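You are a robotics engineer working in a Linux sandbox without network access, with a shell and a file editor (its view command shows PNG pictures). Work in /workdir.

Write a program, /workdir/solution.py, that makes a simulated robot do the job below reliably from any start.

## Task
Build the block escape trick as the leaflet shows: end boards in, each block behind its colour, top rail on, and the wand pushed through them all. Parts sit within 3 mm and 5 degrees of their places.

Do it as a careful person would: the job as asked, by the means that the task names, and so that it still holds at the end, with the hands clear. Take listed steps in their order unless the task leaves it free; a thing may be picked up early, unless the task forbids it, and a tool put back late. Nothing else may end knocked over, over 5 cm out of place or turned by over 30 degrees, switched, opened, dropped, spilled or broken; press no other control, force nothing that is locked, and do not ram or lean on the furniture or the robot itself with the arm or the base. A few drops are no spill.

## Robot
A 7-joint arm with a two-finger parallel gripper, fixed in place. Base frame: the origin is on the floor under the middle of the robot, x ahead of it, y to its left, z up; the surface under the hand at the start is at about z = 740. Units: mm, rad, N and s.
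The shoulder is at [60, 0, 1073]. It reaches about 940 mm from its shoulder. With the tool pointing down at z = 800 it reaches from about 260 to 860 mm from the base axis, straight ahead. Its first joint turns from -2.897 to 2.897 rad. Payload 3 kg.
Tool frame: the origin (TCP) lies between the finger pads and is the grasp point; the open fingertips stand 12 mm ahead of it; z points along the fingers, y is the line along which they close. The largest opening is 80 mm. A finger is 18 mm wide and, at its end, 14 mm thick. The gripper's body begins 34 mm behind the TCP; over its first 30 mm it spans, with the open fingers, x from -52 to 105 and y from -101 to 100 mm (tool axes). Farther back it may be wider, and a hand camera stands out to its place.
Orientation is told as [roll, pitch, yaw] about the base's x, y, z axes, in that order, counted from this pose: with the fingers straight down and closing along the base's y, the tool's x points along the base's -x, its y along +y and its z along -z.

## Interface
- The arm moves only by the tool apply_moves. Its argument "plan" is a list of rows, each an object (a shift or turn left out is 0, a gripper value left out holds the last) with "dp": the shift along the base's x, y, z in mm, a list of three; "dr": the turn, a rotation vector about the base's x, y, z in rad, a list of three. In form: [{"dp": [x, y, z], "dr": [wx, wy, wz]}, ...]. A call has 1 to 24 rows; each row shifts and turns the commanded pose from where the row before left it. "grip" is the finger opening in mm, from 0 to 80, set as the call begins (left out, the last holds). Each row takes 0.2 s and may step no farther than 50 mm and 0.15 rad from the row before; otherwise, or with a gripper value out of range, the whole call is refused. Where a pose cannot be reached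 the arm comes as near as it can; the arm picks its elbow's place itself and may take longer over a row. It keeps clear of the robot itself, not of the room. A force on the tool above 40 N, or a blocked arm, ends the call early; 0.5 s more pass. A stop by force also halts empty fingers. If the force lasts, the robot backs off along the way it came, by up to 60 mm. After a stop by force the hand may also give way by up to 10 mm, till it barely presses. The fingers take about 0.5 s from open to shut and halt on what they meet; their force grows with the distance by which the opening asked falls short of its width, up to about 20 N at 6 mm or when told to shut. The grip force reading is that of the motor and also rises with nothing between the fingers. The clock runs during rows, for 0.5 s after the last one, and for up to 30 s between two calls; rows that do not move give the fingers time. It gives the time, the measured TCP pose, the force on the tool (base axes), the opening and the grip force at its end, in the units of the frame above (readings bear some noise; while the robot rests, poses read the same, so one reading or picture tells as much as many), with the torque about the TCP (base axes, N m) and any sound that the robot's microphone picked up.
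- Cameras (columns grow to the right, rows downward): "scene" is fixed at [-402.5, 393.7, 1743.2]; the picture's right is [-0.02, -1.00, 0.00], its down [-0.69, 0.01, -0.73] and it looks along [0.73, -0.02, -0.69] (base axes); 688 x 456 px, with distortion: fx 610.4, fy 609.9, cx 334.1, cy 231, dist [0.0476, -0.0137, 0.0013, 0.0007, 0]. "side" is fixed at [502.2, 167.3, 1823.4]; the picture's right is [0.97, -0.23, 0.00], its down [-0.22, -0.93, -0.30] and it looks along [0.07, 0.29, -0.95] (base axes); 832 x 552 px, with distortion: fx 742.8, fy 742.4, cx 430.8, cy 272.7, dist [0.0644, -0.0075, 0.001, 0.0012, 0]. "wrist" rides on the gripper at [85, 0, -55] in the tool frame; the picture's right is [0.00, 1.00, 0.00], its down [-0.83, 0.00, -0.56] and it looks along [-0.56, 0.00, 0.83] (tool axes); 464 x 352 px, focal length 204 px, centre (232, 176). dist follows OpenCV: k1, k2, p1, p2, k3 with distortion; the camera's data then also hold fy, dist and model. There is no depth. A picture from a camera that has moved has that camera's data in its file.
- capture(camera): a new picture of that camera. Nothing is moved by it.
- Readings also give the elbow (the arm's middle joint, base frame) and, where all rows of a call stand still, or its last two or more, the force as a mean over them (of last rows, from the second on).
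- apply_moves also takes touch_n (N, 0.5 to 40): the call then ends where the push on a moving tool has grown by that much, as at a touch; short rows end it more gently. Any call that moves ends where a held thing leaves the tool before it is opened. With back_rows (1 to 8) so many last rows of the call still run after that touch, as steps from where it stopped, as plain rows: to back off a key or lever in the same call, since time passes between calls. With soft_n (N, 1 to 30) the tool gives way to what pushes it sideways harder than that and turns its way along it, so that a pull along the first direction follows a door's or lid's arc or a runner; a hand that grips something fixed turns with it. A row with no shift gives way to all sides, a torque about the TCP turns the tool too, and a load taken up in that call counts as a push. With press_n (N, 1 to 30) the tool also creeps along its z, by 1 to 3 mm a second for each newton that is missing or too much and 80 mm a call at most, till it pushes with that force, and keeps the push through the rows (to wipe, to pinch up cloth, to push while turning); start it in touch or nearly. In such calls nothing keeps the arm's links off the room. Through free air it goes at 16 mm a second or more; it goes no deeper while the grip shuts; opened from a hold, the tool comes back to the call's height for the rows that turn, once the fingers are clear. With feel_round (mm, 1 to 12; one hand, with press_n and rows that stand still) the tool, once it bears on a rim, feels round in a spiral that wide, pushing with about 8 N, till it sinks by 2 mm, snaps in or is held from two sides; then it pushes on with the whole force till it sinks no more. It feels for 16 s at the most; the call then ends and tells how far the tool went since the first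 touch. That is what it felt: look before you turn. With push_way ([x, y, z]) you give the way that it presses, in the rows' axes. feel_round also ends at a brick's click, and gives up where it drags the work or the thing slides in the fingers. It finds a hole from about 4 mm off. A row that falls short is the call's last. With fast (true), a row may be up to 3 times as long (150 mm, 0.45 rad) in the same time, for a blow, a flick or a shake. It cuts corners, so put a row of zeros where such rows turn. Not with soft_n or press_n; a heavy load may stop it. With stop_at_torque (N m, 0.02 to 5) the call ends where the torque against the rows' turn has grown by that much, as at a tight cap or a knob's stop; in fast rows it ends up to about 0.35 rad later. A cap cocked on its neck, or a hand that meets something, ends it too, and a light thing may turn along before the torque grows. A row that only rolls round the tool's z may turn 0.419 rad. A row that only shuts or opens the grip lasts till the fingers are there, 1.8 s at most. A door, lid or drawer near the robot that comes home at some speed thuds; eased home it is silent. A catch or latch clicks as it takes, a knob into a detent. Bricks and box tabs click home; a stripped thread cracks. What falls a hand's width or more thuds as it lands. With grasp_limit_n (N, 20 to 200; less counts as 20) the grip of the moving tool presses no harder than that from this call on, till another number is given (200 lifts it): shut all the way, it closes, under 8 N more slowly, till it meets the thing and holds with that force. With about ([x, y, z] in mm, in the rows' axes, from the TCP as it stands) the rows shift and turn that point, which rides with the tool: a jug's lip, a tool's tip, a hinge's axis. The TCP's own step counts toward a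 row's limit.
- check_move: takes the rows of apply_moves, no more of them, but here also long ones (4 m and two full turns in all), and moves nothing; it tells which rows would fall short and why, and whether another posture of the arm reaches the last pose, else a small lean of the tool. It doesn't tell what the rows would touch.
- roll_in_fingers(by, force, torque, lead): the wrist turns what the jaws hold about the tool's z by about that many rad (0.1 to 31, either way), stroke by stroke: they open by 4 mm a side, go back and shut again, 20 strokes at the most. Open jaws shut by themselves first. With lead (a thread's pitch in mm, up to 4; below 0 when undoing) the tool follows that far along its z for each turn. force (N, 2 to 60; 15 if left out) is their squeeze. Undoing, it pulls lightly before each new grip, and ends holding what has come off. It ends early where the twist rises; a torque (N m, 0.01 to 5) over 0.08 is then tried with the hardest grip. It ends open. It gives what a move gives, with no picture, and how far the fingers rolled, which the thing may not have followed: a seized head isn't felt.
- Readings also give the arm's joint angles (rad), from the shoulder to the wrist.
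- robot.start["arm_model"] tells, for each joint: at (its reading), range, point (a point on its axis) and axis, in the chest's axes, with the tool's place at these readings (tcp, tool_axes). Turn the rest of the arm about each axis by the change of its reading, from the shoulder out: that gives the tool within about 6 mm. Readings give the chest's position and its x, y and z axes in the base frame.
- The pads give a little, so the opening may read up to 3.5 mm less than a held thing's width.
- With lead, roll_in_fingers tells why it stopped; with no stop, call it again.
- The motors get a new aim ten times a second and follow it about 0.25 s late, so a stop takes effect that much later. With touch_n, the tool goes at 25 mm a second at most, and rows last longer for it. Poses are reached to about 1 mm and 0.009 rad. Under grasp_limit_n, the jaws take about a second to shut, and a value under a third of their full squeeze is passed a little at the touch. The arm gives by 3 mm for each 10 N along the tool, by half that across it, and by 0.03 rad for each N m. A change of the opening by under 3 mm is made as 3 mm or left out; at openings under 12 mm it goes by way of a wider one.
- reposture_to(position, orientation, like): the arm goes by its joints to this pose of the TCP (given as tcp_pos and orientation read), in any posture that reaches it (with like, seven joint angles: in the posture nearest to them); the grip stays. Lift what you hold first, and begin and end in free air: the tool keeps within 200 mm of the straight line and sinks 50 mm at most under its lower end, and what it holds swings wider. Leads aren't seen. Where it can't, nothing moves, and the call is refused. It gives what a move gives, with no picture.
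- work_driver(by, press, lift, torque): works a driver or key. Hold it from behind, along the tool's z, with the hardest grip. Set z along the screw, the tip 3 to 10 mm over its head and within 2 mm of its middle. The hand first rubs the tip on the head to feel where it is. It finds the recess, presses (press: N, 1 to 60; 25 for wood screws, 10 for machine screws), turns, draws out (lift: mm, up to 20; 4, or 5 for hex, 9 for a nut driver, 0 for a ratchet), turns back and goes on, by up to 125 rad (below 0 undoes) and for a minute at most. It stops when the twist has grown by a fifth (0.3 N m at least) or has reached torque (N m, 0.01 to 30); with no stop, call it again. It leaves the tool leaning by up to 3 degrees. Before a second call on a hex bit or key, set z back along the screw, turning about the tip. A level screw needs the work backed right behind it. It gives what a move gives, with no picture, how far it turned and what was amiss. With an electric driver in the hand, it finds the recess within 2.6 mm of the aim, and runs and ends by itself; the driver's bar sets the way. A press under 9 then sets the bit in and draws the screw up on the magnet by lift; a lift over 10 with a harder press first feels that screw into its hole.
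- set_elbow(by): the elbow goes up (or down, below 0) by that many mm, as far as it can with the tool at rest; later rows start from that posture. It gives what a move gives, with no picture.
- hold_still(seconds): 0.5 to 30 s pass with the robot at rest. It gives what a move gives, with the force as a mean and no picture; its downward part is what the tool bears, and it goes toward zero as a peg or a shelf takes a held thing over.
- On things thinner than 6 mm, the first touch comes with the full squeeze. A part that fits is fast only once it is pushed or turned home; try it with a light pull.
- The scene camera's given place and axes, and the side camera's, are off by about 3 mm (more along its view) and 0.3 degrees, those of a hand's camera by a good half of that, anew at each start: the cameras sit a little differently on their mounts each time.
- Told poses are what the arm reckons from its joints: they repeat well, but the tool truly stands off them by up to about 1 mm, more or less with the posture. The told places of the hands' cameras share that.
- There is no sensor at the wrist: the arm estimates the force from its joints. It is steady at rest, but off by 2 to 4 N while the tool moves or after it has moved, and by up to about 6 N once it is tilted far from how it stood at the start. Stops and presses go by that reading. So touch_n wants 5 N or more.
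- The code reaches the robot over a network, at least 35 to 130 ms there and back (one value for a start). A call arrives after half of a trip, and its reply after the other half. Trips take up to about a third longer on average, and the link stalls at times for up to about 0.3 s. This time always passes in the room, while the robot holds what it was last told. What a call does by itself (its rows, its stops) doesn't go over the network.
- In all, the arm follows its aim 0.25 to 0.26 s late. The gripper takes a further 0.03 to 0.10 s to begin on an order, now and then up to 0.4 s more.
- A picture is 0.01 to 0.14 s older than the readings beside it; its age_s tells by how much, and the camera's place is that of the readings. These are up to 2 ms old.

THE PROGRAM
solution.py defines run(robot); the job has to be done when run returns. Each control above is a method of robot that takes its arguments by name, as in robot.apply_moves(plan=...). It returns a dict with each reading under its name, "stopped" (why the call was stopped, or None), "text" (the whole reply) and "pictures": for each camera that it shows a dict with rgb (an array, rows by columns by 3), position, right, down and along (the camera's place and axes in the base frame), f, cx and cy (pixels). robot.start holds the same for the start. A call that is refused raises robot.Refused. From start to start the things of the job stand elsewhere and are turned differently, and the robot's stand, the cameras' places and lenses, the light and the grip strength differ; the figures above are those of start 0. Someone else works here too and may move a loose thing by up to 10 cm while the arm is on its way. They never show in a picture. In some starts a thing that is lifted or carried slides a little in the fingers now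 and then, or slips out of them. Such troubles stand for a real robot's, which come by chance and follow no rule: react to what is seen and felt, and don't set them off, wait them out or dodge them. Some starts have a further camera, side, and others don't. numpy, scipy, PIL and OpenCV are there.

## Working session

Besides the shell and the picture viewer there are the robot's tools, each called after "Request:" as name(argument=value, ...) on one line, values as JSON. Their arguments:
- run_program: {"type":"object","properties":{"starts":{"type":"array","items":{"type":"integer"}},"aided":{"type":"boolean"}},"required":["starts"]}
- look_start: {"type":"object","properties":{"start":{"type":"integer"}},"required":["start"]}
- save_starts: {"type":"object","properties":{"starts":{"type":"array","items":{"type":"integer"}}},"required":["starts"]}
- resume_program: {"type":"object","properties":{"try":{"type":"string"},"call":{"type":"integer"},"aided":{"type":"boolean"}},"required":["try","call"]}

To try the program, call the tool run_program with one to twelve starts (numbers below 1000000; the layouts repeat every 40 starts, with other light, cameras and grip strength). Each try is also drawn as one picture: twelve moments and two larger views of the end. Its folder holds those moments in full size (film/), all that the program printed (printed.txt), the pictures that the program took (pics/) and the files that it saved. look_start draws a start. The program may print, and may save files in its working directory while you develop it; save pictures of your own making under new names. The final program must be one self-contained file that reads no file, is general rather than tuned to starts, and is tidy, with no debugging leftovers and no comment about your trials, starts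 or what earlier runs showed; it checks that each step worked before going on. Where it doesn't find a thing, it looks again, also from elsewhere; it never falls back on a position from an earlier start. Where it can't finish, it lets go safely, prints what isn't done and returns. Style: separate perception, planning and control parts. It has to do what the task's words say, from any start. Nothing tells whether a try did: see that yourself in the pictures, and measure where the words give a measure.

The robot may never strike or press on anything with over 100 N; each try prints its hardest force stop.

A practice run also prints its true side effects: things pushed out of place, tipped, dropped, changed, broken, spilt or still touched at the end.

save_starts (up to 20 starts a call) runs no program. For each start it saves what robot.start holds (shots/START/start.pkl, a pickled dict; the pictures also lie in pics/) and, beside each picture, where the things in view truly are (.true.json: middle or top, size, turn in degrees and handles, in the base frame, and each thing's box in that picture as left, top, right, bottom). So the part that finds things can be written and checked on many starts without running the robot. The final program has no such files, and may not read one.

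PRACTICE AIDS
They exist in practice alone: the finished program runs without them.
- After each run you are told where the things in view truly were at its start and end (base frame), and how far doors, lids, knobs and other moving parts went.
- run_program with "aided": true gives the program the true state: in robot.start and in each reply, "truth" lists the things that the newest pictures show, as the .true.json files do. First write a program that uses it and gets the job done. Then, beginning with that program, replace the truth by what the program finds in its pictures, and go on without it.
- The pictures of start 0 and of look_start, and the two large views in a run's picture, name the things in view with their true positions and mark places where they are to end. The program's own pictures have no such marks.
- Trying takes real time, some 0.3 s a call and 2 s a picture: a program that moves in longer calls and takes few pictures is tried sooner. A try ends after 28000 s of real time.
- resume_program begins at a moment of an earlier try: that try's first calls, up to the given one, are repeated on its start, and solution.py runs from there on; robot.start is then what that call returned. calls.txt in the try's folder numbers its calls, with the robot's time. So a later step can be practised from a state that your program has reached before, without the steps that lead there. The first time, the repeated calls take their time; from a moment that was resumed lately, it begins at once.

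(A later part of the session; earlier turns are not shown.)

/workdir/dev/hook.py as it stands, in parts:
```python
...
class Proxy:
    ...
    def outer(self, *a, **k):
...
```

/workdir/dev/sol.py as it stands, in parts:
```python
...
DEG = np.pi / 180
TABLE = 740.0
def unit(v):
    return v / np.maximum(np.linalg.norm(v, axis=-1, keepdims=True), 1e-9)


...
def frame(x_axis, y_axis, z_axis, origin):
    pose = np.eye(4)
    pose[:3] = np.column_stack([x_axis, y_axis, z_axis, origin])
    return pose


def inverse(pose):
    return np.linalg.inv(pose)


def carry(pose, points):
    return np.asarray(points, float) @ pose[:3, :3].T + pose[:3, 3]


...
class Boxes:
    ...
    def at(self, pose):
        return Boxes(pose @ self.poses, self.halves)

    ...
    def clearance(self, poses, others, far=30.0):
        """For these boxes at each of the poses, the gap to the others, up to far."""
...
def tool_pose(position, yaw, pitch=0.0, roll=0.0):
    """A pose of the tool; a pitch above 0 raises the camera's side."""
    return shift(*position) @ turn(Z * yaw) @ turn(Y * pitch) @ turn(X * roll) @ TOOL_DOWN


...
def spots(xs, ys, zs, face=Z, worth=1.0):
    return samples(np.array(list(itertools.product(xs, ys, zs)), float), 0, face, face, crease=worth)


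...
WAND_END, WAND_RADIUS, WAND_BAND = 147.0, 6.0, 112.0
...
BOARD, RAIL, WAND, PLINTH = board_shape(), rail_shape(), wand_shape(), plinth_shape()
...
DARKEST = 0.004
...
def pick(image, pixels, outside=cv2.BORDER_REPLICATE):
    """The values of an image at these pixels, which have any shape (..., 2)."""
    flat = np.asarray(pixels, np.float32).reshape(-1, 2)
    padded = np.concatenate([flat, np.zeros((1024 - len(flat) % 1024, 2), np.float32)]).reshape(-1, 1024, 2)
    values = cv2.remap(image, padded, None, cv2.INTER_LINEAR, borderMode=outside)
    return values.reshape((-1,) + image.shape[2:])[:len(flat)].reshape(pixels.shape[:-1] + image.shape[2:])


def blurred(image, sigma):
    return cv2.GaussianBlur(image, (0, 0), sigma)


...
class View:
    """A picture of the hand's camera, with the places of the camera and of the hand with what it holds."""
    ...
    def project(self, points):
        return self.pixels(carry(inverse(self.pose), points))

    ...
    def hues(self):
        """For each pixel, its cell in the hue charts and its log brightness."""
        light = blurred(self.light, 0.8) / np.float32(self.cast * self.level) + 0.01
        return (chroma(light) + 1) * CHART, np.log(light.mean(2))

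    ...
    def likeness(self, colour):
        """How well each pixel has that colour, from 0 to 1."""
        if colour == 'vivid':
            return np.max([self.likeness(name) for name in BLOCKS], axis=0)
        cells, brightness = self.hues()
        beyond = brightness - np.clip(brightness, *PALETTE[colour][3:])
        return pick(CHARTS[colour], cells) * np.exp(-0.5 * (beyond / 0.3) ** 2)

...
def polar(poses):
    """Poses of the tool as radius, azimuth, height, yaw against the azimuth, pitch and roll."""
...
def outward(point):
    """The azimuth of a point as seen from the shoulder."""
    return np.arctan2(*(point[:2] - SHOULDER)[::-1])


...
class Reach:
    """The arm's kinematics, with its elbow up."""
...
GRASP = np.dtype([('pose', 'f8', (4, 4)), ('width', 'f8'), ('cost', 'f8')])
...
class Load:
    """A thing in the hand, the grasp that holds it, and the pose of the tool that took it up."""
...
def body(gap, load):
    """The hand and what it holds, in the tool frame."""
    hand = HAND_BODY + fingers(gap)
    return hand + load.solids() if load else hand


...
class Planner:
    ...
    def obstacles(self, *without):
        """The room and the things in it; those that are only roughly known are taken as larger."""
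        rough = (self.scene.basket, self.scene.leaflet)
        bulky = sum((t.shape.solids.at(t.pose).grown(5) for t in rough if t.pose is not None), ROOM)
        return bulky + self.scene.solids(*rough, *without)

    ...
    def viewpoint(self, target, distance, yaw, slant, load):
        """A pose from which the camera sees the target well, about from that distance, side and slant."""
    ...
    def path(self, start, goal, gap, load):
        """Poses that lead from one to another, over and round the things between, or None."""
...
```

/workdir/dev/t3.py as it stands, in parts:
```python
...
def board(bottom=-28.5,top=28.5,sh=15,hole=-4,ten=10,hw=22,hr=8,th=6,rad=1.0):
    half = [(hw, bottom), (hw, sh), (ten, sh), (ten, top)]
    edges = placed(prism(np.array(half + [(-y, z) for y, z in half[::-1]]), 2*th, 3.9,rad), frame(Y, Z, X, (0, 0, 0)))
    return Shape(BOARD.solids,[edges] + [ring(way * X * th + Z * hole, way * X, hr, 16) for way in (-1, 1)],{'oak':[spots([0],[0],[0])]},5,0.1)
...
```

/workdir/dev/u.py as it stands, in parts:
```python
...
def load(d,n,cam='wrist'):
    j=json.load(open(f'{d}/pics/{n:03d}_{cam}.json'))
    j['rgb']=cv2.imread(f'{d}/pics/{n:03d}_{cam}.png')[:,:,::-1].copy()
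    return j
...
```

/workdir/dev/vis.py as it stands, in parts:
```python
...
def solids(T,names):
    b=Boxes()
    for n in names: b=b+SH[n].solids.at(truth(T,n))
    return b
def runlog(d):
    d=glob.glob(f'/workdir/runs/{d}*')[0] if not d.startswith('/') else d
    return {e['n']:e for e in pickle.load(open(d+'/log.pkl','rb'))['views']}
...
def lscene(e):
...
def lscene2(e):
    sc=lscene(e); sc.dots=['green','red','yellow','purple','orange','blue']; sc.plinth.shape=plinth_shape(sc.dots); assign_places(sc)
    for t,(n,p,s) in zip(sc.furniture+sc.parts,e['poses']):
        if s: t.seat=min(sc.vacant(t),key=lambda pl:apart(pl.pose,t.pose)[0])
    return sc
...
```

```bash
cd /workdir; sed -n '/\[3[0-9][0-9]s c19[0-9]/,$p' runs/038_start263/hook.txt | sed 's/  */ /g' | cut -c1-230 | head -80
```

```text
[325s c193 p45] held wand True [-0.3 0.1 -2.2] [ 0. -4. -0.6] q47/0.42 err [-2.4 -2.3 -0.8] 0.4 tilt8
[325s c193 p45] plinth True [-0. -0. 0.] [-0. -0. -0.] q0.12 err [ 0.5 -0.8 -0.1] 0.1
[330s c195 p46] held wand True [-0. 0.1 0. ] [-0. 0.2 0. ] q35/0.31 err [-1.5 -3.5 -0.4] 0.0 tilt36
[330s c195 p46] plinth True [-0. -0. 0.] [ 0. -0. 0.] q0.12 err [ 0.5 -0.8 -0. ] 0.1
[339s c203 p48] STAGE SHOVED err [ 0.5 -0.8 -0. ] 0.1 [-1.1, 1.2, 0.4]
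[341s c204 p48] HUNT plinth
[341s c204 p48] SETBACK in travel : there is no clear way 
[345s c207 p49] held wand True [ 0. -0. -0.3] [-0. -0.2 -0.1] q34/0.30 err [-1.6 -3.7 -0.1] 0.1 tilt37
[345s c207 p49] plinth True [ 0. -0. 0.] [0. 0. 0.] q0.14 err [ 0.5 -0.8 -0. ] 0.1
[354s c215 p51] STAGE SHOVED err [ 0.5 -0.8 -0. ] 0.1 [-1.3, 0.9, -0.4]
[356s c216 p51] HUNT plinth
[356s c216 p51] SETBACK in travel : there is no clear way 
[360s c219 p52] held wand True [ 0.2 0.1 -0.3] [-0. -0.3 -0.2] q36/0.32 err [-1.9 -2.7 -0.3] 0.2 tilt37
[360s c219 p52] plinth True [ 0. 0. -0.] [-0. 0. -0.] q0.11 err [ 0.5 -0.8 -0. ] 0.1
[367s c225 p54] STAGE SHOVED err [ 0.5 -0.8 -0. ] 0.1 [-0.4, 0.1, -0.6]
[369s c226 p54] HUNT plinth
[369s c226 p54] SETBACK in travel : there is no clear way 
[373s c229 p55] held wand True [-0.3 0.3 -0.9] [ 0. -1.5 -0.3] q29/0.28 err [-1.1 -3.3 -0.4] 0.7 tilt41
[373s c229 p55] plinth True [-0. -0. 0.1] [-0. -0. -0.] q0.08 err [ 0.5 -0.8 0. ] 0.1
[373s c229 p55] HUNT plinth
[373s c229 p55] SETBACK in travel : there is no clear way 
[377s c232 p56] held wand True [-0.1 -0.1 -0. ] [-0. 0. -0.] q29/0.28 err [-2. -3.2 -0.7] 0.0 tilt41
[377s c232 p56] plinth True [ 0.1 0. -0.1] [0. 0. 0.] q0.04 err [ 0.4 -0.9 -0.1] 0.1
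[377s c232 p56] HUNT plinth
[385s c236 p58] locate plinth True [406.4 426.9 755.3] q164/0.49 err [ 0.4 -2.1 0.3] -0.1
[391s c238 p59] held wand True [0. 0.3 0.1] [ 0. -0. -0.] q29/0.28 err [-2.6 -3.7 -0.2] -0.2 tilt42
[391s c238 p59] plinth True [ 0.2 0. -0.3] [0. 0. 0.] q0.02 err [ 0.3 -2.3 0. ] -0.1
[399s c245 p61] STAGE SHOVED err [ 0.3 -2.3 0. ] -0.1 [-1.2, 0.1, -0.2]
[400s c246 p61] HUNT plinth
[408s c250 p63] locate plinth True [407. 427.3 754.9] q164/0.49 err [ 1. -1.7 -0.1] 0.0
[408s c250 p63] SETBACK in insert : the wand did not go in felt [0.1 0.2 0.4] [-0. -0.1 0.2] [-1.2, 0.1, -0.2] gap 10.8
[412s c252 p63] STOP None ['out of reach, approached as far as the arm can: row 1'] [507.7, 318.8, 1099.7] [-1.1, 1.4, -2.1] 10.8 [2.149, -0.19, -1.464, 2.007, -0.204, 1.162, -0.801]
[416s c253 p63] UNWOUND [ 2.2 -0.4 -1.5 2. -0.4 1.2 -0.6] -> [ 0.9 -0. -0.3 2. -0. 1.1 -0.9] like [ 0.6 -0. 0. 2. 0. 1.1 -1. ] [-0.1 -0.1 -0.8] [-0.1 0. -0.1] clock: 415.7 | tcp_pos: [507.8, 319.2, 1100.1] | orientation: [0.002, -
[423s c255 p64] held wand True [ 0.2 0.2 -2.7] [-0. -3.2 -0.6] q48/0.55 err [ 0.1 -4. -1.3] -0.2 tilt23
[428s c258 p64] INSERT r560 tw72 p-1 ro0 spare end [-0.4 0.5 -1.9] [-0.3 -0.1 -0.1] None [-0.1, 0.4, -0.3]
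[432s c262 p65] track wand True [ 2. -0.5 0.2] [-0. -0. 0.] q74/0.49 err [ 0.8 -1.4 0.4] -0.2 tilt23 
[436s c265 p65] SEIZE wand w12 gap26 at [30. 0. 7.5] r561 tw71 p-0 ro-0 read 10.8 off [-0. 0. 0.3] [ 0. -0.1 0. ]
[443s c269 p66] held wand True [-0.1 -0.3 -0.4] [-0. 0. -0.1] q29/0.28 err [-1.1 -2.4 0.6] -0.2 tilt42
[443s c269 p66] plinth True [ 0.1 -0.2 -0.2] [-0. 0. -0.] q0.04 err [ 0.8 -1.7 -0.3] -0.0
[450s c275 p68] STAGE stayed err [ 0.8 -1.7 -0.3] -0.0 [-1.7, 0.8, -0.1]
[455s c276 p68] INSERT r398 tw-2 p0 ro-20 mouth [ 0.4 -0.1 0.7] [ 0.1 -0.1 0.3] -> [ 0.3 -0.1 0.2] [0.2 0.2 0.1] n1 end [-0.4 1.3 0.2] [ 0.2 -0.2 -0.2] None [-1.2, 0.8, 0.0]
[458s c279 p69] plinth True [-0.3 -0.5 0.6] [-0. 0. -0.1] q0.41 err [ 0.6 -1.1 0.3] -0.1
[458s c279 p69] track wand True [-16.9 1.8 -1.2] [-0.1 0. 1.1] q30/0.41 err [10.4 12.1 0.6] 0.0 tilt45 OFFSET 165.6
[461s c281 p70] plinth True [ 0.4 -0.3 -0.4] [0. 0. 0.] q0.19 err [ 0.1 -1.2 -0.1] -0.1
[461s c281 p70] track wand True [15.4 -0.2 1.1] [ 0. -0. -0.3] q66/0.47 err [0.1 0.1 0.3] -0.2 tilt45 OFFSET 181.0
[466s c284 p70] SEIZE wand w12 gap26 at [58.7 0. 7.4] r310 tw-1 p6 ro-0 read 11.0 off [ 0.2 0. -0.1] [0. 0. 0.]
[476s c289 p70] PUSHED to 108.9 felt [0.3 0.1 1.1] [0.3 0.1 0.3] [-1.5, 0.5, -0.3] gap 11.0
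[479s c291 p71] plinth True [0.1 0.3 0. ] [-0. 0. 0.] q0.42 err [ 0.3 -1.5 -0. ] -0.1
[479s c291 p71] track wand True [-0.1 0.8 -0.4] [-0. 0.1 -0.1] q50/0.49 err [ 0.9 -1.2 -0.2] -0.1 tilt45 OFFSET 108.8
[484s c294 p71] SEIZE wand w12 gap26 at [141.7 0. 7.4] r299 tw-2 p10 ro-1 read 11.0 off [0.5 0. 0.3] [0. 0.1 0. ]
[496s c299 p71] PUSHED to 21.9 felt [ 0.5 -0.4 0.8] [0.1 0.1 0.4] [-1.5, 2.1, -0.1] gap 11.0
[498s c301 p72] plinth True [-0.1 -0.3 0.3] [-0. 0. 0.1] q0.49 err [ 0.1 -1.2 0.3] 0.0
[498s c301 p72] track wand True [0.9 0.7 0. ] [-0. -0. 0.1] q23/0.39 err [-0.1 -0.9 0.4] 0.1 tilt45 OFFSET 22.8
[504s c304 p72] SEIZE wand w12 gap26 at [146. 0. 7.5] r382 tw-1 p0 ro-0 read 10.8 off [-0. 0. 0.7] [0. 0.3 0. ]
[510s c308 p72] PUSHED to 0.8 felt [ 0.8 -0.5 0.7] [-0. 0.3 -0. ] [-1.7, -0.4, -0.9] gap 10.8
[510s c308 p72] INSPECT
[521s c313 p74] plinth True [0.2 0.2 0. ] [0. 0. 0.2] q0.42 err [ 0.1 -1.5 0.4] 0.2
[521s c313 p74] track top rail True [-0.4 0.3 -0.1] [ 0.1 -0.5 -0. ] q132/0.50 err [ 0.8 -0.8 -0.2] 0.1 SEAT [-0.1 1. -0.2] [ 0.1 0.1 -0. ]
[521s c313 p74] track wand True [-1.4 0.8 -0.7] [ 0. -0. 0.] q44/0.58 err [ 0. -0.4 -0.4] 0.2 tilt45 OFFSET -0.6
[521s c313 p74] VERDICT n 10 worst 1.4 black wand yaw 0 wand [0.1 1.4 0. ]
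[521s c313 p74] cpu 71
```

```bash
cd /workdir; awk -F'[[s]' '$2>=95 && $2<=240' runs/038_start219/hook.txt | sed 's/  */ /g' | cut -c1-200 | head -60
```

```text
[99s c43 p14] SEIZE end board w12 gap26 at [0. 0. 9.] r780 tw-27 p-0 ro0 read 11.7 off [-0.4 0. -0. ] [ 0. -0.1 0. ]
[103s c46 p14] STOP stopped in row 10: the held thing left the tool; the commanded pose is now the measured one [] [290.4, 524.6, 864.7] [2.1, -3.0, -1.9] 0.0 [1.166, 0.379, -0.009, 2.143, 0.009, 0.61
[105s c47 p14] SETBACK in move : the arm was stopped on its way 
[107s c49 p14] HUNT end board
[112s c53 p16] plinth True [-0.3 -0.2 -0.3] [-0. 0. 0.1] q0.50 err [0.1 1.5 0. ] 0.2
[112s c53 p16] locate end board True [273.7 547.3 753.4] q83/0.36 err [-0.3 1.3 0.4] -7.1 tilt93
[125s c55 p17] track end board True [-0.1 -0. 0.1] [-0.1 0. -0.2] q50/0.46 err [-0.3 1.3 0.3] -6.8 tilt93 
[132s c59 p17] touch [ -0.1 -0.5 -13.2] [-0.2 -0. 0.3] [1.3, -2.6, -1.7]
[135s c60 p17] EASE {} [-33.8 -7.4 -2.8] 
[136s c61 p17] REBASE [1.3 0.9 2.3] [-0.2 0.2 -0.1]
[136s c61 p17] HUNT end board
[141s c65 p19] plinth True [-0.2 -0.2 -0.1] [-0. 0. 0.1] q0.43 err [-0.1 1.2 -0.1] 0.3
[141s c65 p19] locate end board True [260.2 541.9 754.8] q85/0.37 err [-0.8 -0.1 0.8] -0.6 tilt93
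[154s c67 p20] track end board True [-0.1 0.1 -0.2] [-0.1 0.1 0.2] q45/0.40 err [-0.7 0.1 0.7] -0.4 tilt93 
[162s c71 p20] touch [ -0.5 0.4 -10.3] [ 0.3 -0.3 -0.1] [1.9, -2.3, -1.0]
[164s c72 p20] EASE {} [-25.6 -21.7 -5.5] 
[166s c73 p20] REBASE [0.9 0.7 1.8] [-0.5 0.5 -0. ]
[166s c73 p20] HUNT end board
[171s c77 p22] plinth True [-0.1 0.3 -0. ] [-0. 0. -0.] q0.45 err [-0.2 1.5 -0.2] 0.2
[171s c77 p22] locate end board True [250. 530.1 752. ] q88/0.39 err [-1. 1.1 0. ] 8.1 tilt99
[184s c79 p23] track end board True [ 0. -0.2 -0. ] [ 0.1 -0.1 0.1] q49/0.46 err [-0.9 1. 0. ] 7.5 tilt99 
[191s c83 p23] touch [ -0.3 0.2 -10.6] [ 0.3 -0. -0. ] [1.5, -1.6, -2.4]
[193s c84 p23] EASE {} [-32.7 8. -8.3] 
[195s c85 p23] REBASE [1.3 1.5 3.9] [-0.1 0.1 -0. ]
[195s c85 p23] HUNT end board
[200s c89 p25] plinth True [-0.1 -0.4 0.2] [ 0. 0. -0.] q0.43 err [-0.2 1.1 0. ] 0.2
[200s c89 p25] locate green block True [262.3 714.9 761.8] q94/0.29 err [-0.7 0.9 -0.2] -0.6
[200s c89 p25] locate blue block True [213.6 672.9 762.5] q116/0.37 err [-0.4 -0.1 0.5] -1.0
[200s c89 p25] locate end board True [236.5 535.5 746.9] q96/0.40 err [0.5 0.5 0.9] -75.7 tilt90
[215s c91 p26] track end board True [-0.1 -0. 0.2] [-0.1 0.1 -0.2] q50/0.41 err [0.4 0.3 0.9] -76.3 tilt90 
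[219s c93 p27] track end board True [-0.1 0. -0.1] [ 0. -0. -0.2] q53/0.45 err [0.4 0.4 0.8] -74.4 tilt90 
[225s c96 p27] SEIZE end board w44 gap50 at [13. 0. 3.] r562 tw-25 p-1 ro-2 read 42.9 off [-0.5 0. -0.7] [ 0. -0. 0.]
[232s c100 p28] held end board True [-0.6 -0.5 0. ] [ 0. 0.3 -0.3] q43/0.42 err [0.1 0.6 0. ] -0.4 tilt89
[236s c103 p28] touch [-1.1 -0.6 -3.8] [-0.3 -0.2 0. ] [1.9, -1.5, -0.5]
[236s c103 p28] INSERT r571 tw27 p-0 ro-0 spare end [ 0.4 -0.5 -1.2] [-0. -0.2 -0.3] touch [1.9, -1.5, -0.5]
[239s c105 p28] REBASE [1.7 0.8 0.3] [ 0.1 -0. -0. ]
```

```bash
cd /workdir/dev; cat pics.py; sed -n 1,80p vis.py; python3 pics.py 038_start263 1.4 2 47 48 67 68
```

```text
from vis import *
L=runlog(sys.argv[1]); k=float(sys.argv[2]); cols=int(sys.argv[3]); ims=[]
for n in sys.argv[4:]:
    o=n.endswith('o'); n=int(n.rstrip('o')); e=L[n]; v=lview(e); im=image(v,1.0,k)
    if o:
        sc=lscene(e)
        for t in sc.furniture+sc.parts:
            if t.pose is not None and carry(inverse(v.pose),t.pose[:3,3])[2]>20: overlay(v,t.shape,t.pose,im,k,blockers=sc.blockers(t))
    cv2.putText(im,str(n),(4,18),0,0.6,(255,255,255),2); ims.append(im)
sheet(ims,cols)
import sys; sys.path.insert(0,'/workdir/dev')
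import json, pickle, glob, re
from sol import *
def old(d,n,gap=80,mount=np.eye(4)):
    j=json.load(open(f'{d}/pics/{n:03d}_wrist.json')); j['rgb']=cv2.imread(f'{d}/pics/{n:03d}_wrist.png')[:,:,::-1].copy()
    cam=frame(j['right'],j['down'],j['along'],j['position']); tool=cam@inverse(CAMERA_MOUNT)
    return View(j,tool,gap,mount)
def tpose(t): return upright(*t['centre'],t['yaw']*DEG)
def image(v,gain=1.3,k=4):
    im=np.clip(v.light**(1/2.2)*255*gain,0,255).astype(np.uint8)[:,:,::-1]
    return cv2.resize(im,None,fx=k,fy=k,interpolation=cv2.INTER_CUBIC)
def overlay(v,shape,pose,im=None,k=4,gain=1.3,col=(0,255,255),blockers=Boxes()):
    if im is None: im=image(v,gain,k)
    c=Contour(shape,pose,v,blockers,2)
    for p in c.pixels: cv2.circle(im,tuple(np.round(((p+0.5)*k-0.5)*16).astype(int).tolist()),16,col,-1,cv2.LINE_AA,4)
    return im,c
def crop(v,shape,pose,size=400,gain=1.3,blockers=Boxes(),text=''):
    px=v.project(shape.solids.at(pose).corners()); px=np.clip(px,0,v.size); lo,hi=px.min(0),px.max(0)
    m=(lo+hi)/2; h=max((hi-lo).max()/2*1.25,12); k=size/(2*h)
    M=np.array([[k,0,size/2-k*m[0]],[0,k,size/2-k*m[1]]])
    im=cv2.warpAffine(np.clip(v.light**(1/2.2)*255*gain,0,255).astype(np.uint8)[:,:,::-1].copy(),M,(size,size),flags=cv2.INTER_CUBIC)
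    c=Contour(shape,pose,v,blockers,2)
    for p in c.pixels: cv2.circle(im,tuple(np.round((M@[*p,1])*16).astype(int).tolist()),20,(0,255,255),-1,cv2.LINE_AA,4)
    cv2.putText(im,text,(3,14),0,0.5,(255,255,255),1)
    return im
def sheet(ims,cols,out='/workdir/v/m.png'):
    ims=list(ims)
    while len(ims)%cols: ims.append(ims[0]*0)
    cv2.imwrite(out,np.vstack([np.hstack(ims[r:r+cols]) for r in range(0,len(ims),cols)]))
np.set_printoptions(precision=2,suppress=True,linewidth=170)
def dataset(which=None):
    for f in sorted(glob.glob('/workdir/runs/008_*/log.pkl')):
        s=int(re.search(r'start(\d+)',f).group(1))
        if which and s not in which: continue
        d=pickle.load(open(f,'rb')); T={}
        for l in d['log']:
            for k,t in enumerate(l['truth']):
                n=t['name']
                if 'yaw' not in t: continue
                if n=='end board': n+=str(k%2)
                T[n]=tpose(t)
        yield s,[(l['tag'],View(l['pic'],l['tool'],l['gap'],np.eye(4))) for l in d['log'] if l['cam']=='wrist'],T
def truth(T,n):
    P=T[n].copy()
    if 'tray' in n or 'basket' in n or 'leaflet' in n: P[2,3]=TABLE
    if 'leaflet' in n: P=P@shift(y=-96.5)
    return P
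SH={'weighted plinth':PLINTH,'block tray':BLOCK_TRAY,'wand tray':WAND_TRAY,'washing basket':BASKET,'block escape leaflet':LEAFLET,'end board0':BOARD,'end board1':BOARD,'top rail':RAIL,'black wand':WAND,**{c+' block':s for c,s in BLOCKS.items()}}
def solids(T,names):
    b=Boxes()
    for n in names: b=b+SH[n].solids.at(truth(T,n))
    return b
def runlog(d):
    d=glob.glob(f'/workdir/runs/{d}*')[0] if not d.startswith('/') else d
    return {e['n']:e for e in pickle.load(open(d+'/log.pkl','rb'))['views']}
def lview(e): return View(e['pic'],e['tool'],e['gap'],e['mount'],e['cast'])
def lscene(e):
    sc=Scene(); sc.mount,sc.cast=e['mount'],e['cast']
    for t,(n,p,s) in zip(sc.furniture+sc.parts,e['poses']): t.pose=p
    if e['load']:
        c=[t for t in sc.parts if t.name==e['load'][0]]
        P=e['tool']@inverse(e['load'][1])
        t=c[0] if len(c)==1 else min(c,key=lambda t:[s for n,p,s in e['poses']][(sc.furniture+sc.parts).index(t)]*1e4+apart(t.pose,P)[0])
        t.pose=P; sc.held=t
    return sc
def lscene2(e):
    sc=lscene(e); sc.dots=['green','red','yellow','purple','orange','blue']; sc.plinth.shape=plinth_shape(sc.dots); assign_places(sc)
    for t,(n,p,s) in zip(sc.furniture+sc.parts,e['poses']):
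        if s: t.seat=min(sc.vacant(t),key=lambda pl:apart(pl.pose,t.pose)[0])
    return sc
def terr(e,name,P):
    ts=[t for t in e['truth'] if t['name']==name]
    if not ts: return np.full(4,np.nan)
    t=min(ts,key=lambda t:np.linalg.norm(P[:3,3]-t['centre'])); return np.array([*(P[:3,3]-t['centre']),wrap(yaw_of(P)-t['yaw']*DEG,np.pi)/DEG])
```

View /workdir/v/m.png

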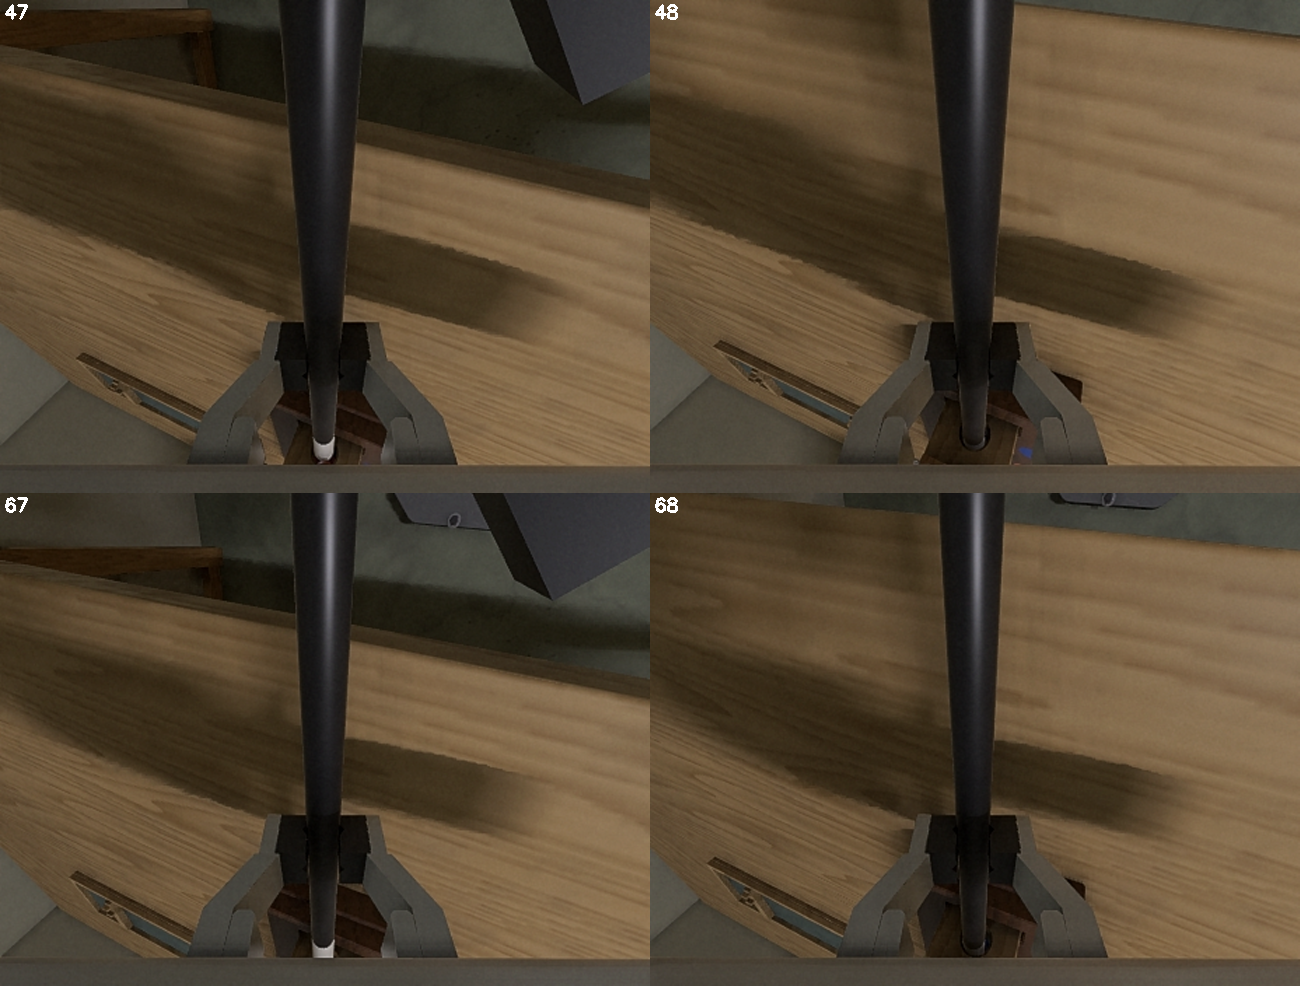

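```bash
cd /workdir/dev; ls; cat > shove2.py <<'E'
from vis import *
import os
out=[]
for d in sorted(glob.glob('/workdir/runs/0[23]*')):
    if not os.path.exists(d+'/log.pkl'): continue
    try: D=pickle.load(open(d+'/log.pkl','rb'))
    except Exception: continue
    L={e['n']:e for e in D['views']}
    for ev in D['events']:
        if ev['kind']=='shove':
            a,b=L[ev['pic']-1],L[ev['pic']]
            def pl(e):
                t=[t for t in e['truth'] if t['name']=='weighted plinth']; return np.array(t[0]['centre']) if t else np.full(3,np.nan)
            out.append((d.split('/')[-1],a,b,np.linalg.norm(pl(a)-pl(b))))
pickle.dump(out,open('/workdir/dev/shoves.pkl','wb'))
print(len(out)); print([(o[0],o[2]['n'],round(o[3])) for o in out if o[3]>2.5], sum(np.isnan(o[3]) for o in out))
E
python3 shove2.py
```

```text
base.py
cal0.npy
cal0.py
calls.py
collect.py
colours.pkl
crops.py
dims.py
droptest.py
e40.py
e41.py
e42.py
e43.py
e44.py
e45.py
e46.py
e47.py
e48.py
e49.py
e50.py
e51.py
e52.py
e53.py
ed.py
exp_drag.py
exp_near.py
hook.py
hueplot.py
hues.pkl
hues.py
insstat.py
layouts.pkl
layouts.py
m010.npy
meas1.py
miss.py
mksurv.py
mont.py
mount5.npy
mount5b.npy
moved.py
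moved4.py
pics.py
plantest.py
resume275.py
sol.py
sol_old.py
summ.py
t1.py
t10.py
t11.py
t12.py
t13.py
t14.py
t15.py
t16.py
t17.py
t18.py
t19.py
t2.py
t20.py
t21.py
t22.py
t23.py
t24.py
t25.py
t26.py
t27.py
t28.py
t29.py
t3.py
t30.py
t31.py
t32.py
t33.py
t34.py
t35.py
t36.py
t37.py
t38.py
t39.py
t4.py
t40.py
t41.py
t42.py
t43.py
t44.py
t45.py
t46.py
t47.py
t48.py
t49.py
t5.py
t50.py
t51.npy
t51.py
t52.py
t53.py
t54.py
t55.py
t6.py
t60.py
t61.py
t62.py
t63.py
t64.py
t65.py
t66.py
t67.py
t7.py
t70.py
t71.py
t72.py
t73.py
t74.py
t75.py
t76.py
t77.py
t78.py
t79.py
t8.py
t80.py
t9.py
top.py
u.py
vis.py
wandheld.pkl
137
[('020_start102', 85, 37), ('020_start102', 86, 39), ('020_start102', 87, 39)] 2
```

```bash
cd /workdir/dev; cat > shove3.py <<'E'
from vis import *
S=pickle.load(open('shoves.pkl','rb'))
def hv(e):
    sc=lscene(e); t=sc.wand; held=t.shape.solids.at(inverse(e['load'][1]))
    return View(e['pic'],e['tool'],e['gap'],e['mount'],e['cast'],held)
def mm(self, points, other, other_points):
    a, b = (pick(np.dstack([np.log(blurred(view.light, 0.7) + DARKEST), view.free]), view.project(seen), cv2.BORDER_CONSTANT) for view, seen in ((self, points), (other, other_points)))
    both = np.minimum(a[:, 3], b[:, 3]) > 0.99
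    if both.sum() < 50: return 1.0,both.sum()
    return 1 - np.corrcoef(*((light[both, :3] - light[both, :3].mean(0)).ravel() for light in (a, b)))[0, 1],both.sum()
if __name__=='__main__':
  for name,a,b,mv in S:
    sc=lscene(b); before,after=hv(a),hv(b)
    pose = min((board.pose for board in sc.boards), key=lambda pose: np.linalg.norm(pose[:3, 3] - before.eye))
    points = carry(pose, spots([0], range(-27, 28), range(-20, 30))['point'])
    def m(share):
        way = share * (after.eye - before.eye)
        return min(mm(before,points, after, points + way + aside * pose[:3, 1]) for aside in range(-5, 6))
    r=[m(s) for s in (0,0.8,0.95)]
    ratio=min(r[1][0],r[2][0])/min(r[0][0],1)
    if ratio<1.5 or not mv<2.5: print(name,b['n'],'moved %.0f'%mv,'way %.0f'%np.linalg.norm(after.eye-before.eye),' '.join('%.2f/%d'%x for x in r),'ratio %.2f'%ratio)
E
python3 shove3.py
```

```text
020_start101 47 moved 0 way 52 0.10/521 0.13/743 0.15/775 ratio 1.23
020_start101 48 moved 0 way 36 0.06/428 0.06/523 0.07/532 ratio 1.06
020_start101 49 moved 0 way 36 0.29/280 0.24/406 0.23/423 ratio 0.81
020_start101 50 moved 0 way 36 0.39/208 0.23/278 0.26/288 ratio 0.59
020_start101 51 moved 0 way 37 0.49/136 0.16/200 0.16/203 ratio 0.32
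020_start102 85 moved 37 way 58 0.89/201 0.18/480 0.24/506 ratio 0.21
020_start102 86 moved 39 way 40 0.41/188 0.15/435 0.11/448 ratio 0.28
020_start102 87 moved 39 way 40 0.76/64 0.29/235 0.21/268 ratio 0.28
020_start103 49 moved 0 way 31 1.00/21 0.70/79 0.75/79 ratio 0.70
020_start104 59 moved 0 way 36 0.18/930 0.27/1157 0.29/1208 ratio 1.50
020_start107 43 moved 0 way 24 0.06/343 0.06/444 0.08/489 ratio 0.89
020_start107 45 moved 0 way 55 0.13/497 0.19/723 0.24/728 ratio 1.45
023_start121 45 moved 0 way 35 0.01/206 0.01/245 0.01/248 ratio 1.12
023_start121 67 moved 0 way 35 1.00/0 1.00/0 1.00/0 ratio 1.00
023_start155 55 moved 0 way 36 0.51/164 0.14/216 0.29/255 ratio 0.28
024_start148 49 moved 0 way 35 0.40/152 0.32/296 0.33/280 ratio 0.81
024_start148 58 moved 0 way 35 0.10/97 0.13/148 0.14/142 ratio 1.31
024_start148 61 moved 0 way 34 1.00/5 0.04/56 0.04/56 ratio 0.04
026_start172 48 moved 0 way 35 0.31/86 0.44/100 0.45/113 ratio 1.44
027_start182 70 moved nan way 35 0.11/163 0.45/333 0.50/294 ratio 4.32
028_start195 65 moved 0 way 35 1.00/0 1.00/0 1.00/0 ratio 1.00
029_start238 47 moved nan way 35 0.06/230 0.99/465 1.04/514 ratio 16.18
029_start315 43 moved 0 way 35 1.00/0 1.00/0 1.00/0 ratio 1.00
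035_start275 29 moved 0 way 35 1.00/0 1.00/12 1.00/10 ratio 1.00
038_start222 66 moved 0 way 35 1.00/0 1.00/0 1.00/0 ratio 1.00
038_start263 48 moved 0 way 35 1.00/7 0.27/104 0.38/51 ratio 0.27
038_start263 51 moved 0 way 36 1.00/2 0.37/71 0.45/118 ratio 0.37
038_start263 54 moved 0 way 35 1.00/5 0.17/75 0.22/72 ratio 0.17
038_start263 61 moved 0 way 35 1.00/2 0.27/73 0.28/55 ratio 0.27
038_start263 68 moved 0 way 35 1.00/0 1.00/1 1.00/8 ratio 1.00
```

```bash
cd /workdir/dev; cat > shove4.py <<'E'
from shove3 import *
ims=[]
for name,a,b,mv in S:
    sc=lscene(b); before,after=[View(e['pic'],e['tool'],e['gap'],e['mount'],e['cast']) for e in (a,b)]
    out=[]
    for e,v in ((a,before),(b,after)):
        P=e['tool']@inverse(e['load'][1])
        end=np.sign((sc.plinth.pose[:3,3]-P[:3,3])@P[:3,0])
        surface = WAND_RADIUS * unit(carry(inverse(P), v.eye) * (0, 1, 1))
        pts=np.outer(end*np.arange(100,147,4),X)+surface*0.0
        px=v.project(carry(P,pts))
        f=pick(np.dstack([v.likeness('ivory'),v.hues()[1],v.free]),px,cv2.BORDER_CONSTANT)
        out.append(f)
    w=out[0][:,2]*out[1][:,2]*(np.arange(100,147,4)>118)
    s=[(f[:,0]*w).sum()/max(w.sum(),1e-6) for f in out]; br=[(f[:,1]*w).sum()/max(w.sum(),1e-6) for f in out]
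    print(name,b['n'],'moved %.0f'%mv,'way %.0f'%np.linalg.norm(after.eye-before.eye),'n%.0f'%w.sum(),'ivory %.2f %.2f'%tuple(s),'bright %.1f %.1f'%tuple(br))
E
python3 shove4.py > shove4.txt; grep -v "^020" shove4.txt | awk '{print $1,$2,$4,$6,$7,$9,$10,$12,$13}' | sed 's/_start/_/' | column -c 200; grep "020_start102" shove4.txt
```

```text
020_start102 85 moved 37 way 58 n7 ivory 0.44 0.05 bright -1.6 -2.2
020_start102 86 moved 39 way 40 n7 ivory 0.05 0.06 bright -2.2 -2.2
020_start102 87 moved 39 way 40 n7 ivory 0.06 0.03 bright -2.2 -2.3bash: column: command not found
```

```bash
cd /workdir/dev; grep -v "^020" shove4.txt | awk '{print $1,$2,$7,$9,$10,$12,$13}' | sed 's/_start/_/' | paste - - - ; python3 pics.py 020_start102 1.0 3 84 85 86
```

```text
021_102 53 n7 0.37 0.00 -1.8 -3.2	021_106 63 n7 0.97 0.62 -0.7 -1.7	021_108 43 n7 0.37 0.00 -1.7 -3.0
021_109 51 n7 0.99 0.11 -0.8 -2.3	021_110 43 n7 0.98 0.99 -0.3 -0.8	021_111 47 n7 0.99 0.99 -0.2 -0.5
022_112 59 n7 0.29 0.00 -1.9 -3.0	022_113 54 n7 0.99 0.99 0.1 -0.4	022_114 45 n7 0.34 0.00 -2.0 -3.0
022_116 45 n7 0.97 0.08 -0.6 -2.2	022_118 45 n7 0.73 0.34 -0.7 -2.2	022_119 50 n7 0.97 0.93 -0.7 -0.9
023_121 45 n7 0.95 0.96 0.4 0.3	023_121 67 n0 0.00 0.00 0.0 0.0	023_134 46 n7 0.49 0.00 -1.4 -2.9
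023_135 48 n7 0.32 0.00 -1.9 -2.8	023_155 55 n7 0.81 0.87 0.9 0.2	023_155 60 n7 0.82 0.17 0.8 -2.2
023_158 50 n7 0.98 0.77 -0.5 -1.5	024_148 49 n7 0.99 0.97 -1.0 -1.5	024_148 55 n7 0.99 0.95 -1.2 -1.4
024_148 58 n7 0.97 0.78 -1.5 -1.7	024_148 61 n2 0.86 0.38 -1.7 -1.9	025_161 45 n7 0.98 0.98 -0.1 -0.6
025_162 47 n7 0.98 0.06 -1.0 -2.4	025_163 48 n7 0.45 0.09 -1.3 -1.9	025_164 44 n7 0.96 0.83 0.1 -0.9
025_165 43 n7 0.97 0.98 0.2 -0.3	025_166 53 n7 0.32 0.01 -1.9 -2.8	025_167 43 n7 0.98 0.99 -0.1 -0.6
025_168 43 n7 0.87 0.04 -1.2 -2.3	025_169 47 n7 0.98 0.44 -0.1 -1.7	026_160 45 n7 0.99 0.70 -0.6 -1.6
026_170 43 n7 0.99 0.80 -1.2 -1.7	026_171 61 n7 0.90 0.95 0.7 0.2	026_172 48 n7 0.95 0.17 -0.1 -2.2
026_173 58 n6 0.96 0.90 -0.5 -1.4	026_174 47 n7 0.56 0.00 -1.1 -3.3	026_175 49 n7 0.16 0.00 -2.4 -3.2
026_176 43 n7 0.96 0.53 -0.7 -1.7	026_177 43 n7 0.93 0.12 -0.5 -2.3	026_178 46 n7 0.99 0.99 0.0 -0.8
027_173 60 n5 0.90 0.98 -0.4 -1.2	027_179 44 n7 0.94 0.15 -1.1 -2.1	027_180 43 n7 0.98 0.95 -0.4 -1.2
027_181 50 n7 0.83 0.49 -0.3 -1.8	027_182 70 n7 0.26 0.00 -2.0 -3.0	027_183 43 n7 0.78 0.00 -1.2 -2.7
027_184 54 n7 0.99 0.98 0.1 -0.4	027_185 43 n7 0.98 0.82 -0.7 -1.6	027_186 43 n7 0.98 0.98 -0.6 -1.1
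027_187 45 n7 0.97 0.13 -1.1 -2.3	027_188 46 n7 0.51 0.00 -1.5 -2.6	028_189 44 n7 0.99 0.07 -0.8 -2.3
028_190 43 n7 0.99 0.99 -0.5 -0.8	028_191 43 n7 0.98 0.99 0.1 -0.2	028_192 43 n7 0.29 0.00 -2.0 -3.0
028_193 43 n7 0.98 0.98 0.3 -0.2	028_194 45 n7 0.29 0.00 -1.9 -2.9	028_195 65 n0 0.00 0.00 0.0 0.0
028_195 75 n7 0.88 0.40 -0.6 -1.8	028_196 43 n7 0.98 0.97 0.0 -0.8	028_197 43 n7 0.95 0.16 -0.2 -2.3
028_198 51 n7 0.73 0.31 -0.8 -2.1	028_199 48 n7 0.99 0.99 -0.9 -1.3	029_195 44 n7 0.94 0.38 0.1 -1.9
029_214 43 n7 0.65 0.00 -1.0 -2.9	029_223 44 n7 0.65 0.00 -0.8 -3.0	029_228 46 n7 0.42 0.00 -1.4 -2.9
029_235 43 n7 0.97 0.72 0.3 -1.5	029_238 47 n7 0.95 0.13 -0.5 -2.2	029_315 43 n0 0.00 0.00 0.0 0.0
030_275 53 n7 0.97 0.37 0.0 -1.8	030_315 44 n7 0.86 0.16 0.8 -2.1	033_275 3 n7 0.96 0.30 0.1 -1.8
035_275 29 n0 0.00 0.00 0.0 0.0	036_275 3 n7 0.97 0.41 0.2 -1.8	037_200 57 n7 0.98 0.80 -0.2 -1.5
037_201 45 n7 0.94 0.99 -0.1 -0.9	037_202 55 n7 0.99 0.08 -0.6 -2.4	037_203 47 n7 0.85 0.13 -0.9 -2.2
037_204 43 n7 0.96 0.41 -0.1 -1.9	037_205 45 n7 0.94 0.98 0.1 -0.6	037_206 45 n7 0.14 0.00 -2.2 -2.9
037_207 49 n7 0.94 0.08 -0.5 -2.4	037_208 45 n7 0.75 0.11 -1.7 -2.2	037_209 47 n7 0.98 0.31 0.1 -1.7
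037_210 43 n7 0.98 0.64 -1.3 -1.8	037_211 47 n7 0.92 0.99 0.4 -0.2	038_212 46 n7 0.86 0.27 0.2 -2.1
038_213 43 n7 0.94 0.56 -0.6 -1.8	038_215 47 n7 0.42 0.07 -1.5 -2.6	038_216 50 n7 0.96 0.71 -0.4 -1.7
038_217 43 n7 0.94 0.29 -0.9 -2.0	038_218 51 n7 0.94 0.99 -0.3 -1.0	038_219 73 n7 0.96 0.80 -0.8 -1.6
038_220 47 n7 0.92 0.66 -0.7 -1.3	038_221 63 n7 0.94 0.98 0.1 -0.3	038_222 66 n0 0.00 0.00 0.0 0.0
038_254 44 n7 0.60 0.03 -1.2 -2.6	038_263 48 n7 0.91 0.01 0.4 -2.7	038_263 51 n7 0.91 0.00 0.4 -2.7
038_263 54 n7 0.98 0.01 -1.1 -2.7	038_263 61 n4 0.95 0.00 -0.5 -2.8	038_263 68 n2 0.96 0.00 -1.5 -2.9
```

```bash
cd /workdir/dev; sed -n 1,30p plantest.py; cat ed.py; cat resume275.py; grep -c "no clear way" ../runs/0[23]*/hook.txt | grep -v ":0"
```

```text
from vis import *
import time
L=pickle.load(open('/workdir/dev/layouts.pkl','rb'))
def make(s):
    T,st=L[s]; sc=Scene()
    m={'weighted plinth':sc.plinth,'block tray':sc.block_tray,'wand tray':sc.wand_tray,'washing basket':sc.basket,'block escape leaflet':sc.leaflet,'end board0':sc.boards[0],'end board1':sc.boards[1],'top rail':sc.rail,'black wand':sc.wand,**{c+' block':t for c,t in sc.blocks.items()}}
    for n,t in m.items():
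        if n in T: t.pose=T[n].copy()
    home=tool_pose(st['tcp_pos'],*st['orientation'][::-1])
    chest=frame(*st['chest axes'],st['chest position'])
    sc.leaflet.pose[2,3]=TABLE
    sc.bare_table=lambda places,radius: np.ones(len(places),bool)
    return sc,Planner(sc,Reach(st['arm_model'],chest,home)),home
def desc(T):
    p=polar(T); return 'r%.0f tw%.0f p%.0f ro%.0f'%(p[0],p[3]/DEG,p[4]/DEG,p[5]/DEG)
ORDER=['green','red','yellow','purple','orange','blue']
def sim(s,setup=None):
    sc,pl,hand=make(s); out=[]
    sc.dots=ORDER
    steps=assign_places(sc)
    if setup: setup(sc)
    def move(t,hand,direct=True):
        t0=time.process_time()
        g=pl.grasp(t,hand,direct)
        if g is None: return None
        grasp,gap=g; tool=t.pose@grasp['pose']
        p1=pl.path(hand,tool@shift(z=-STANDOFF),gap,None)
        load=Load(t,grasp)
        pp=pl.place(load,t.places) if direct else None; spare=pp is None
        if spare: pp=pl.place(load,[pl.spare_place(t,grasp[None],0)[0]])
G,SH,PE,SC,PL,CO=['/workdir/src/'+n for n in ('10_geometry.py','15_shapes.py','20_perception.py','25_scene.py','30_planning.py','40_control.py')]
def sub(f,a,b):
    s=open(f).read(); assert s.count(a)==1,(f,a,s.count(a)); open(f,'w').write(s.replace(a,b))
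def between(f,a,b,new):
    s=open(f).read(); assert s.count(a)==1,(f,a,s.count(a)); i=s.index(a); j=s.index(b,i) if b else len(s); open(f,'w').write(s[:i]+new+s[j:])


def run(robot):
    import types
    start = pickle.load(open('/workdir/shots/275/start.pkl', 'rb'))
    log = pickle.load(open('/workdir/runs/029_start275/log.pkl', 'rb'))
    e = [v for v in log['views'] if v['n'] == 46][0]
    proxy = Proxy(robot)
    b = Builder(types.SimpleNamespace(start=start))
    b.arm = Arm(proxy)
    sc = b.scene
    sc.mount, sc.cast = e['mount'], e['cast']
    for t, (n, p, s) in zip(sc.furniture + sc.parts, e['poses']):
        t.pose = p
    sc.dots = ['green', 'red', 'yellow', 'purple', 'orange', 'blue']; sc.plinth.shape = plinth_shape(sc.dots); steps = assign_places(sc)
    for t, (n, p, s) in zip(sc.furniture + sc.parts, e['poses']):
        if s: t.seat = min(sc.vacant(t), key=lambda pl: apart(pl.pose, t.pose)[0])
    sc.overview = [View(v['pic'], v['tool'], v['gap'], e['mount'], e['cast']) for v in log['views'][:4]]
    sc.wand.pose = [x for x in log['events'] if x['kind'] == 'track' and x['name'] == 'wand'][0]['pose']
    rep = [c for c in log['calls'] if c[0] == 185][0][3]
    g = np.zeros(1, GRASP)[0]
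    g['pose'], g['width'] = inverse(sc.wand.pose) @ tool_pose(rep['tcp_pos'], *rep['orientation'][::-1]), 12
    b.load = Load(sc.wand, g)
    poses = [b.arm.aim]
    for row in [c for c in log['calls'] if c[0] == 189][0][2]['plan']:
        poses.append(displaced(poses[-1], row['dp'], row['dr']))
    try:
        try:
            b.move(poses[1:])
        except Setback:
            say('backed off to', desc(b.arm.pose), b.arm.joints)
            b.recover()
        b.assemble(steps, sc.parts[-2:])
        verdict(robot)
    finally:
        open('hook.txt', 'w').write('\n'.join(LINES) + '\n')
        pickle.dump(LOG, open('log.pkl', 'wb'))
../runs/027_start186/hook.txt:1
../runs/038_start263/hook.txt:4
```

```bash
cd /workdir/dev; cat > t81.py <<'E'
from vis import *
import time
LY=pickle.load(open('/workdir/dev/layouts.pkl','rb'))
def desc(T):
    p=polar(T); return 'r%.0f az%.0f z%.0f tw%.0f p%.0f ro%.0f'%(p[0],p[1]/DEG,p[2],p[3]/DEG,p[4]/DEG,p[5]/DEG)
def setup(run,n,s):
    e=runlog(run)[n]; sc=lscene2(e); st=LY[s%40][1]
    home=tool_pose(st['tcp_pos'],*st['orientation'][::-1]); chest=frame(*st['chest axes'],st['chest position'])
    pl=Planner(sc,Reach(st['arm_model'],chest,home)); load=None
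    if e['load']:
        g=np.zeros(1,GRASP)[0]; g['pose'],g['width']=e['load'][1],12; load=Load(sc.held,g)
    return e,sc,pl,load
if __name__=='__main__':
  e,sc,pl,load=setup('038_start263',49,263); start=e['tool']; print(desc(start), body(11,load).clearance(start,pl.obstacles(sc.wand)))
  centre=sc.plinth.pose[:2,3]; twist = np.clip(polar(start)[3] / DEG - 40, -90, 20)
  for k in range(8):
    yaw=outward(centre)+twist*DEG
    t=time.time(); v=pl.viewpoint(np.append(centre,TABLE+15),180+PLINTH.radius,yaw,32*DEG,load); t1=time.time()
    p=pl.path(start,v,11,load); print(desc(v), p is not None and len(p), '%.2f %.2f'%(t1-t,time.time()-t1)); pl.failed.append(v)
E
python3 t81.py; grep -B6 -A4 "no clear way" ../runs/027_start186/hook.txt | sed 's/  */ /g' | cut -c1-160
```

```text
r288 az52 z784 tw-0 p-6 ro-20 [6.22]
r403 az42 z957 tw-31 p-10 ro0 False 0.06 0.06
r434 az39 z967 tw-29 p-0 ro0 False 0.06 0.06
r391 az46 z957 tw-45 p-10 ro0 False 0.07 0.05
r421 az39 z957 tw-18 p-10 ro0 False 0.05 0.06
r417 az42 z967 tw-41 p-0 ro0 False 0.07 0.07
r456 az37 z967 tw-16 p-0 ro0 False 0.07 0.06
r385 az50 z957 tw-59 p-10 ro0 False 0.05 0.05
r443 az36 z957 tw-5 p-10 ro0 False 0.08 0.07
[285s c166 p38] plinth True [-0. -0.3 -0.2] [-0. 0. -0.] q0.39 err [-0.8 0.1 0.2] 0.0
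[289s c169 p38] INSERT r543 tw5 p-10 ro14 mouth [-0.2 0.2 0.3] [0. 0.2 0.1] -> [-0.2 0.2 0.3] [0. 0.2 0.1] n0 end [-0.4 0.2 0.2] [ 0.1 0. -0. ] None [-0.1, -0.7
[292s c172 p39] plinth True [-1.2 0.2 -0.6] [ 0. -0. -0.1] q0.43 err [ 0.1 0.9 -0.4] -0.0
[292s c172 p39] track top rail True [0.3 0.4 0.5] [-0. 0. 0.] q77/0.50 err [ 0.1 -0.6 -0.2] -0.0 SEAT [0.3 0.4 0.5] [-0. 0. 0.]
[297s c174 p40] track wand True [-0.3 0.7 0.7] [-0. -0.2 -0.1] q77/0.40 err [-0.4 0.2 0.6] 0.3 
[303s c177 p40] SEIZE wand w12 gap26 at [31.9 0. 7.2] r807 tw-65 p-15 ro-0 read 10.9 off [-0.2 0. 0.1] [ 0. -0.1 0. ]
[305s c179 p40] SETBACK in travel : there is no clear way 
[308s c181 p40] STOP None ['out of reach, approached as far as the arm can: row 1'] [803.2, 313.8, 835.2] [0.9, 0.8, -0.7] 10.9 [0.585, 1.143, -0.265, 0.929, -0
[312s c183 p41] held wand True [-0.3 -0.1 -0.4] [-0.1 0.1 0.2] q25/0.19 err [-0.6 -0.3 0.1] -0.0 tilt20
[312s c183 p41] plinth True [-0.1 -0.1 0.2] [-0. -0. -0.] q0.01 err [ 0.1 1. -0.2] -0.0
[319s c189 p43] STAGE stayed err [ 0.1 1. -0.2] -0.0 [2.2, 2.0, -0.7]
```

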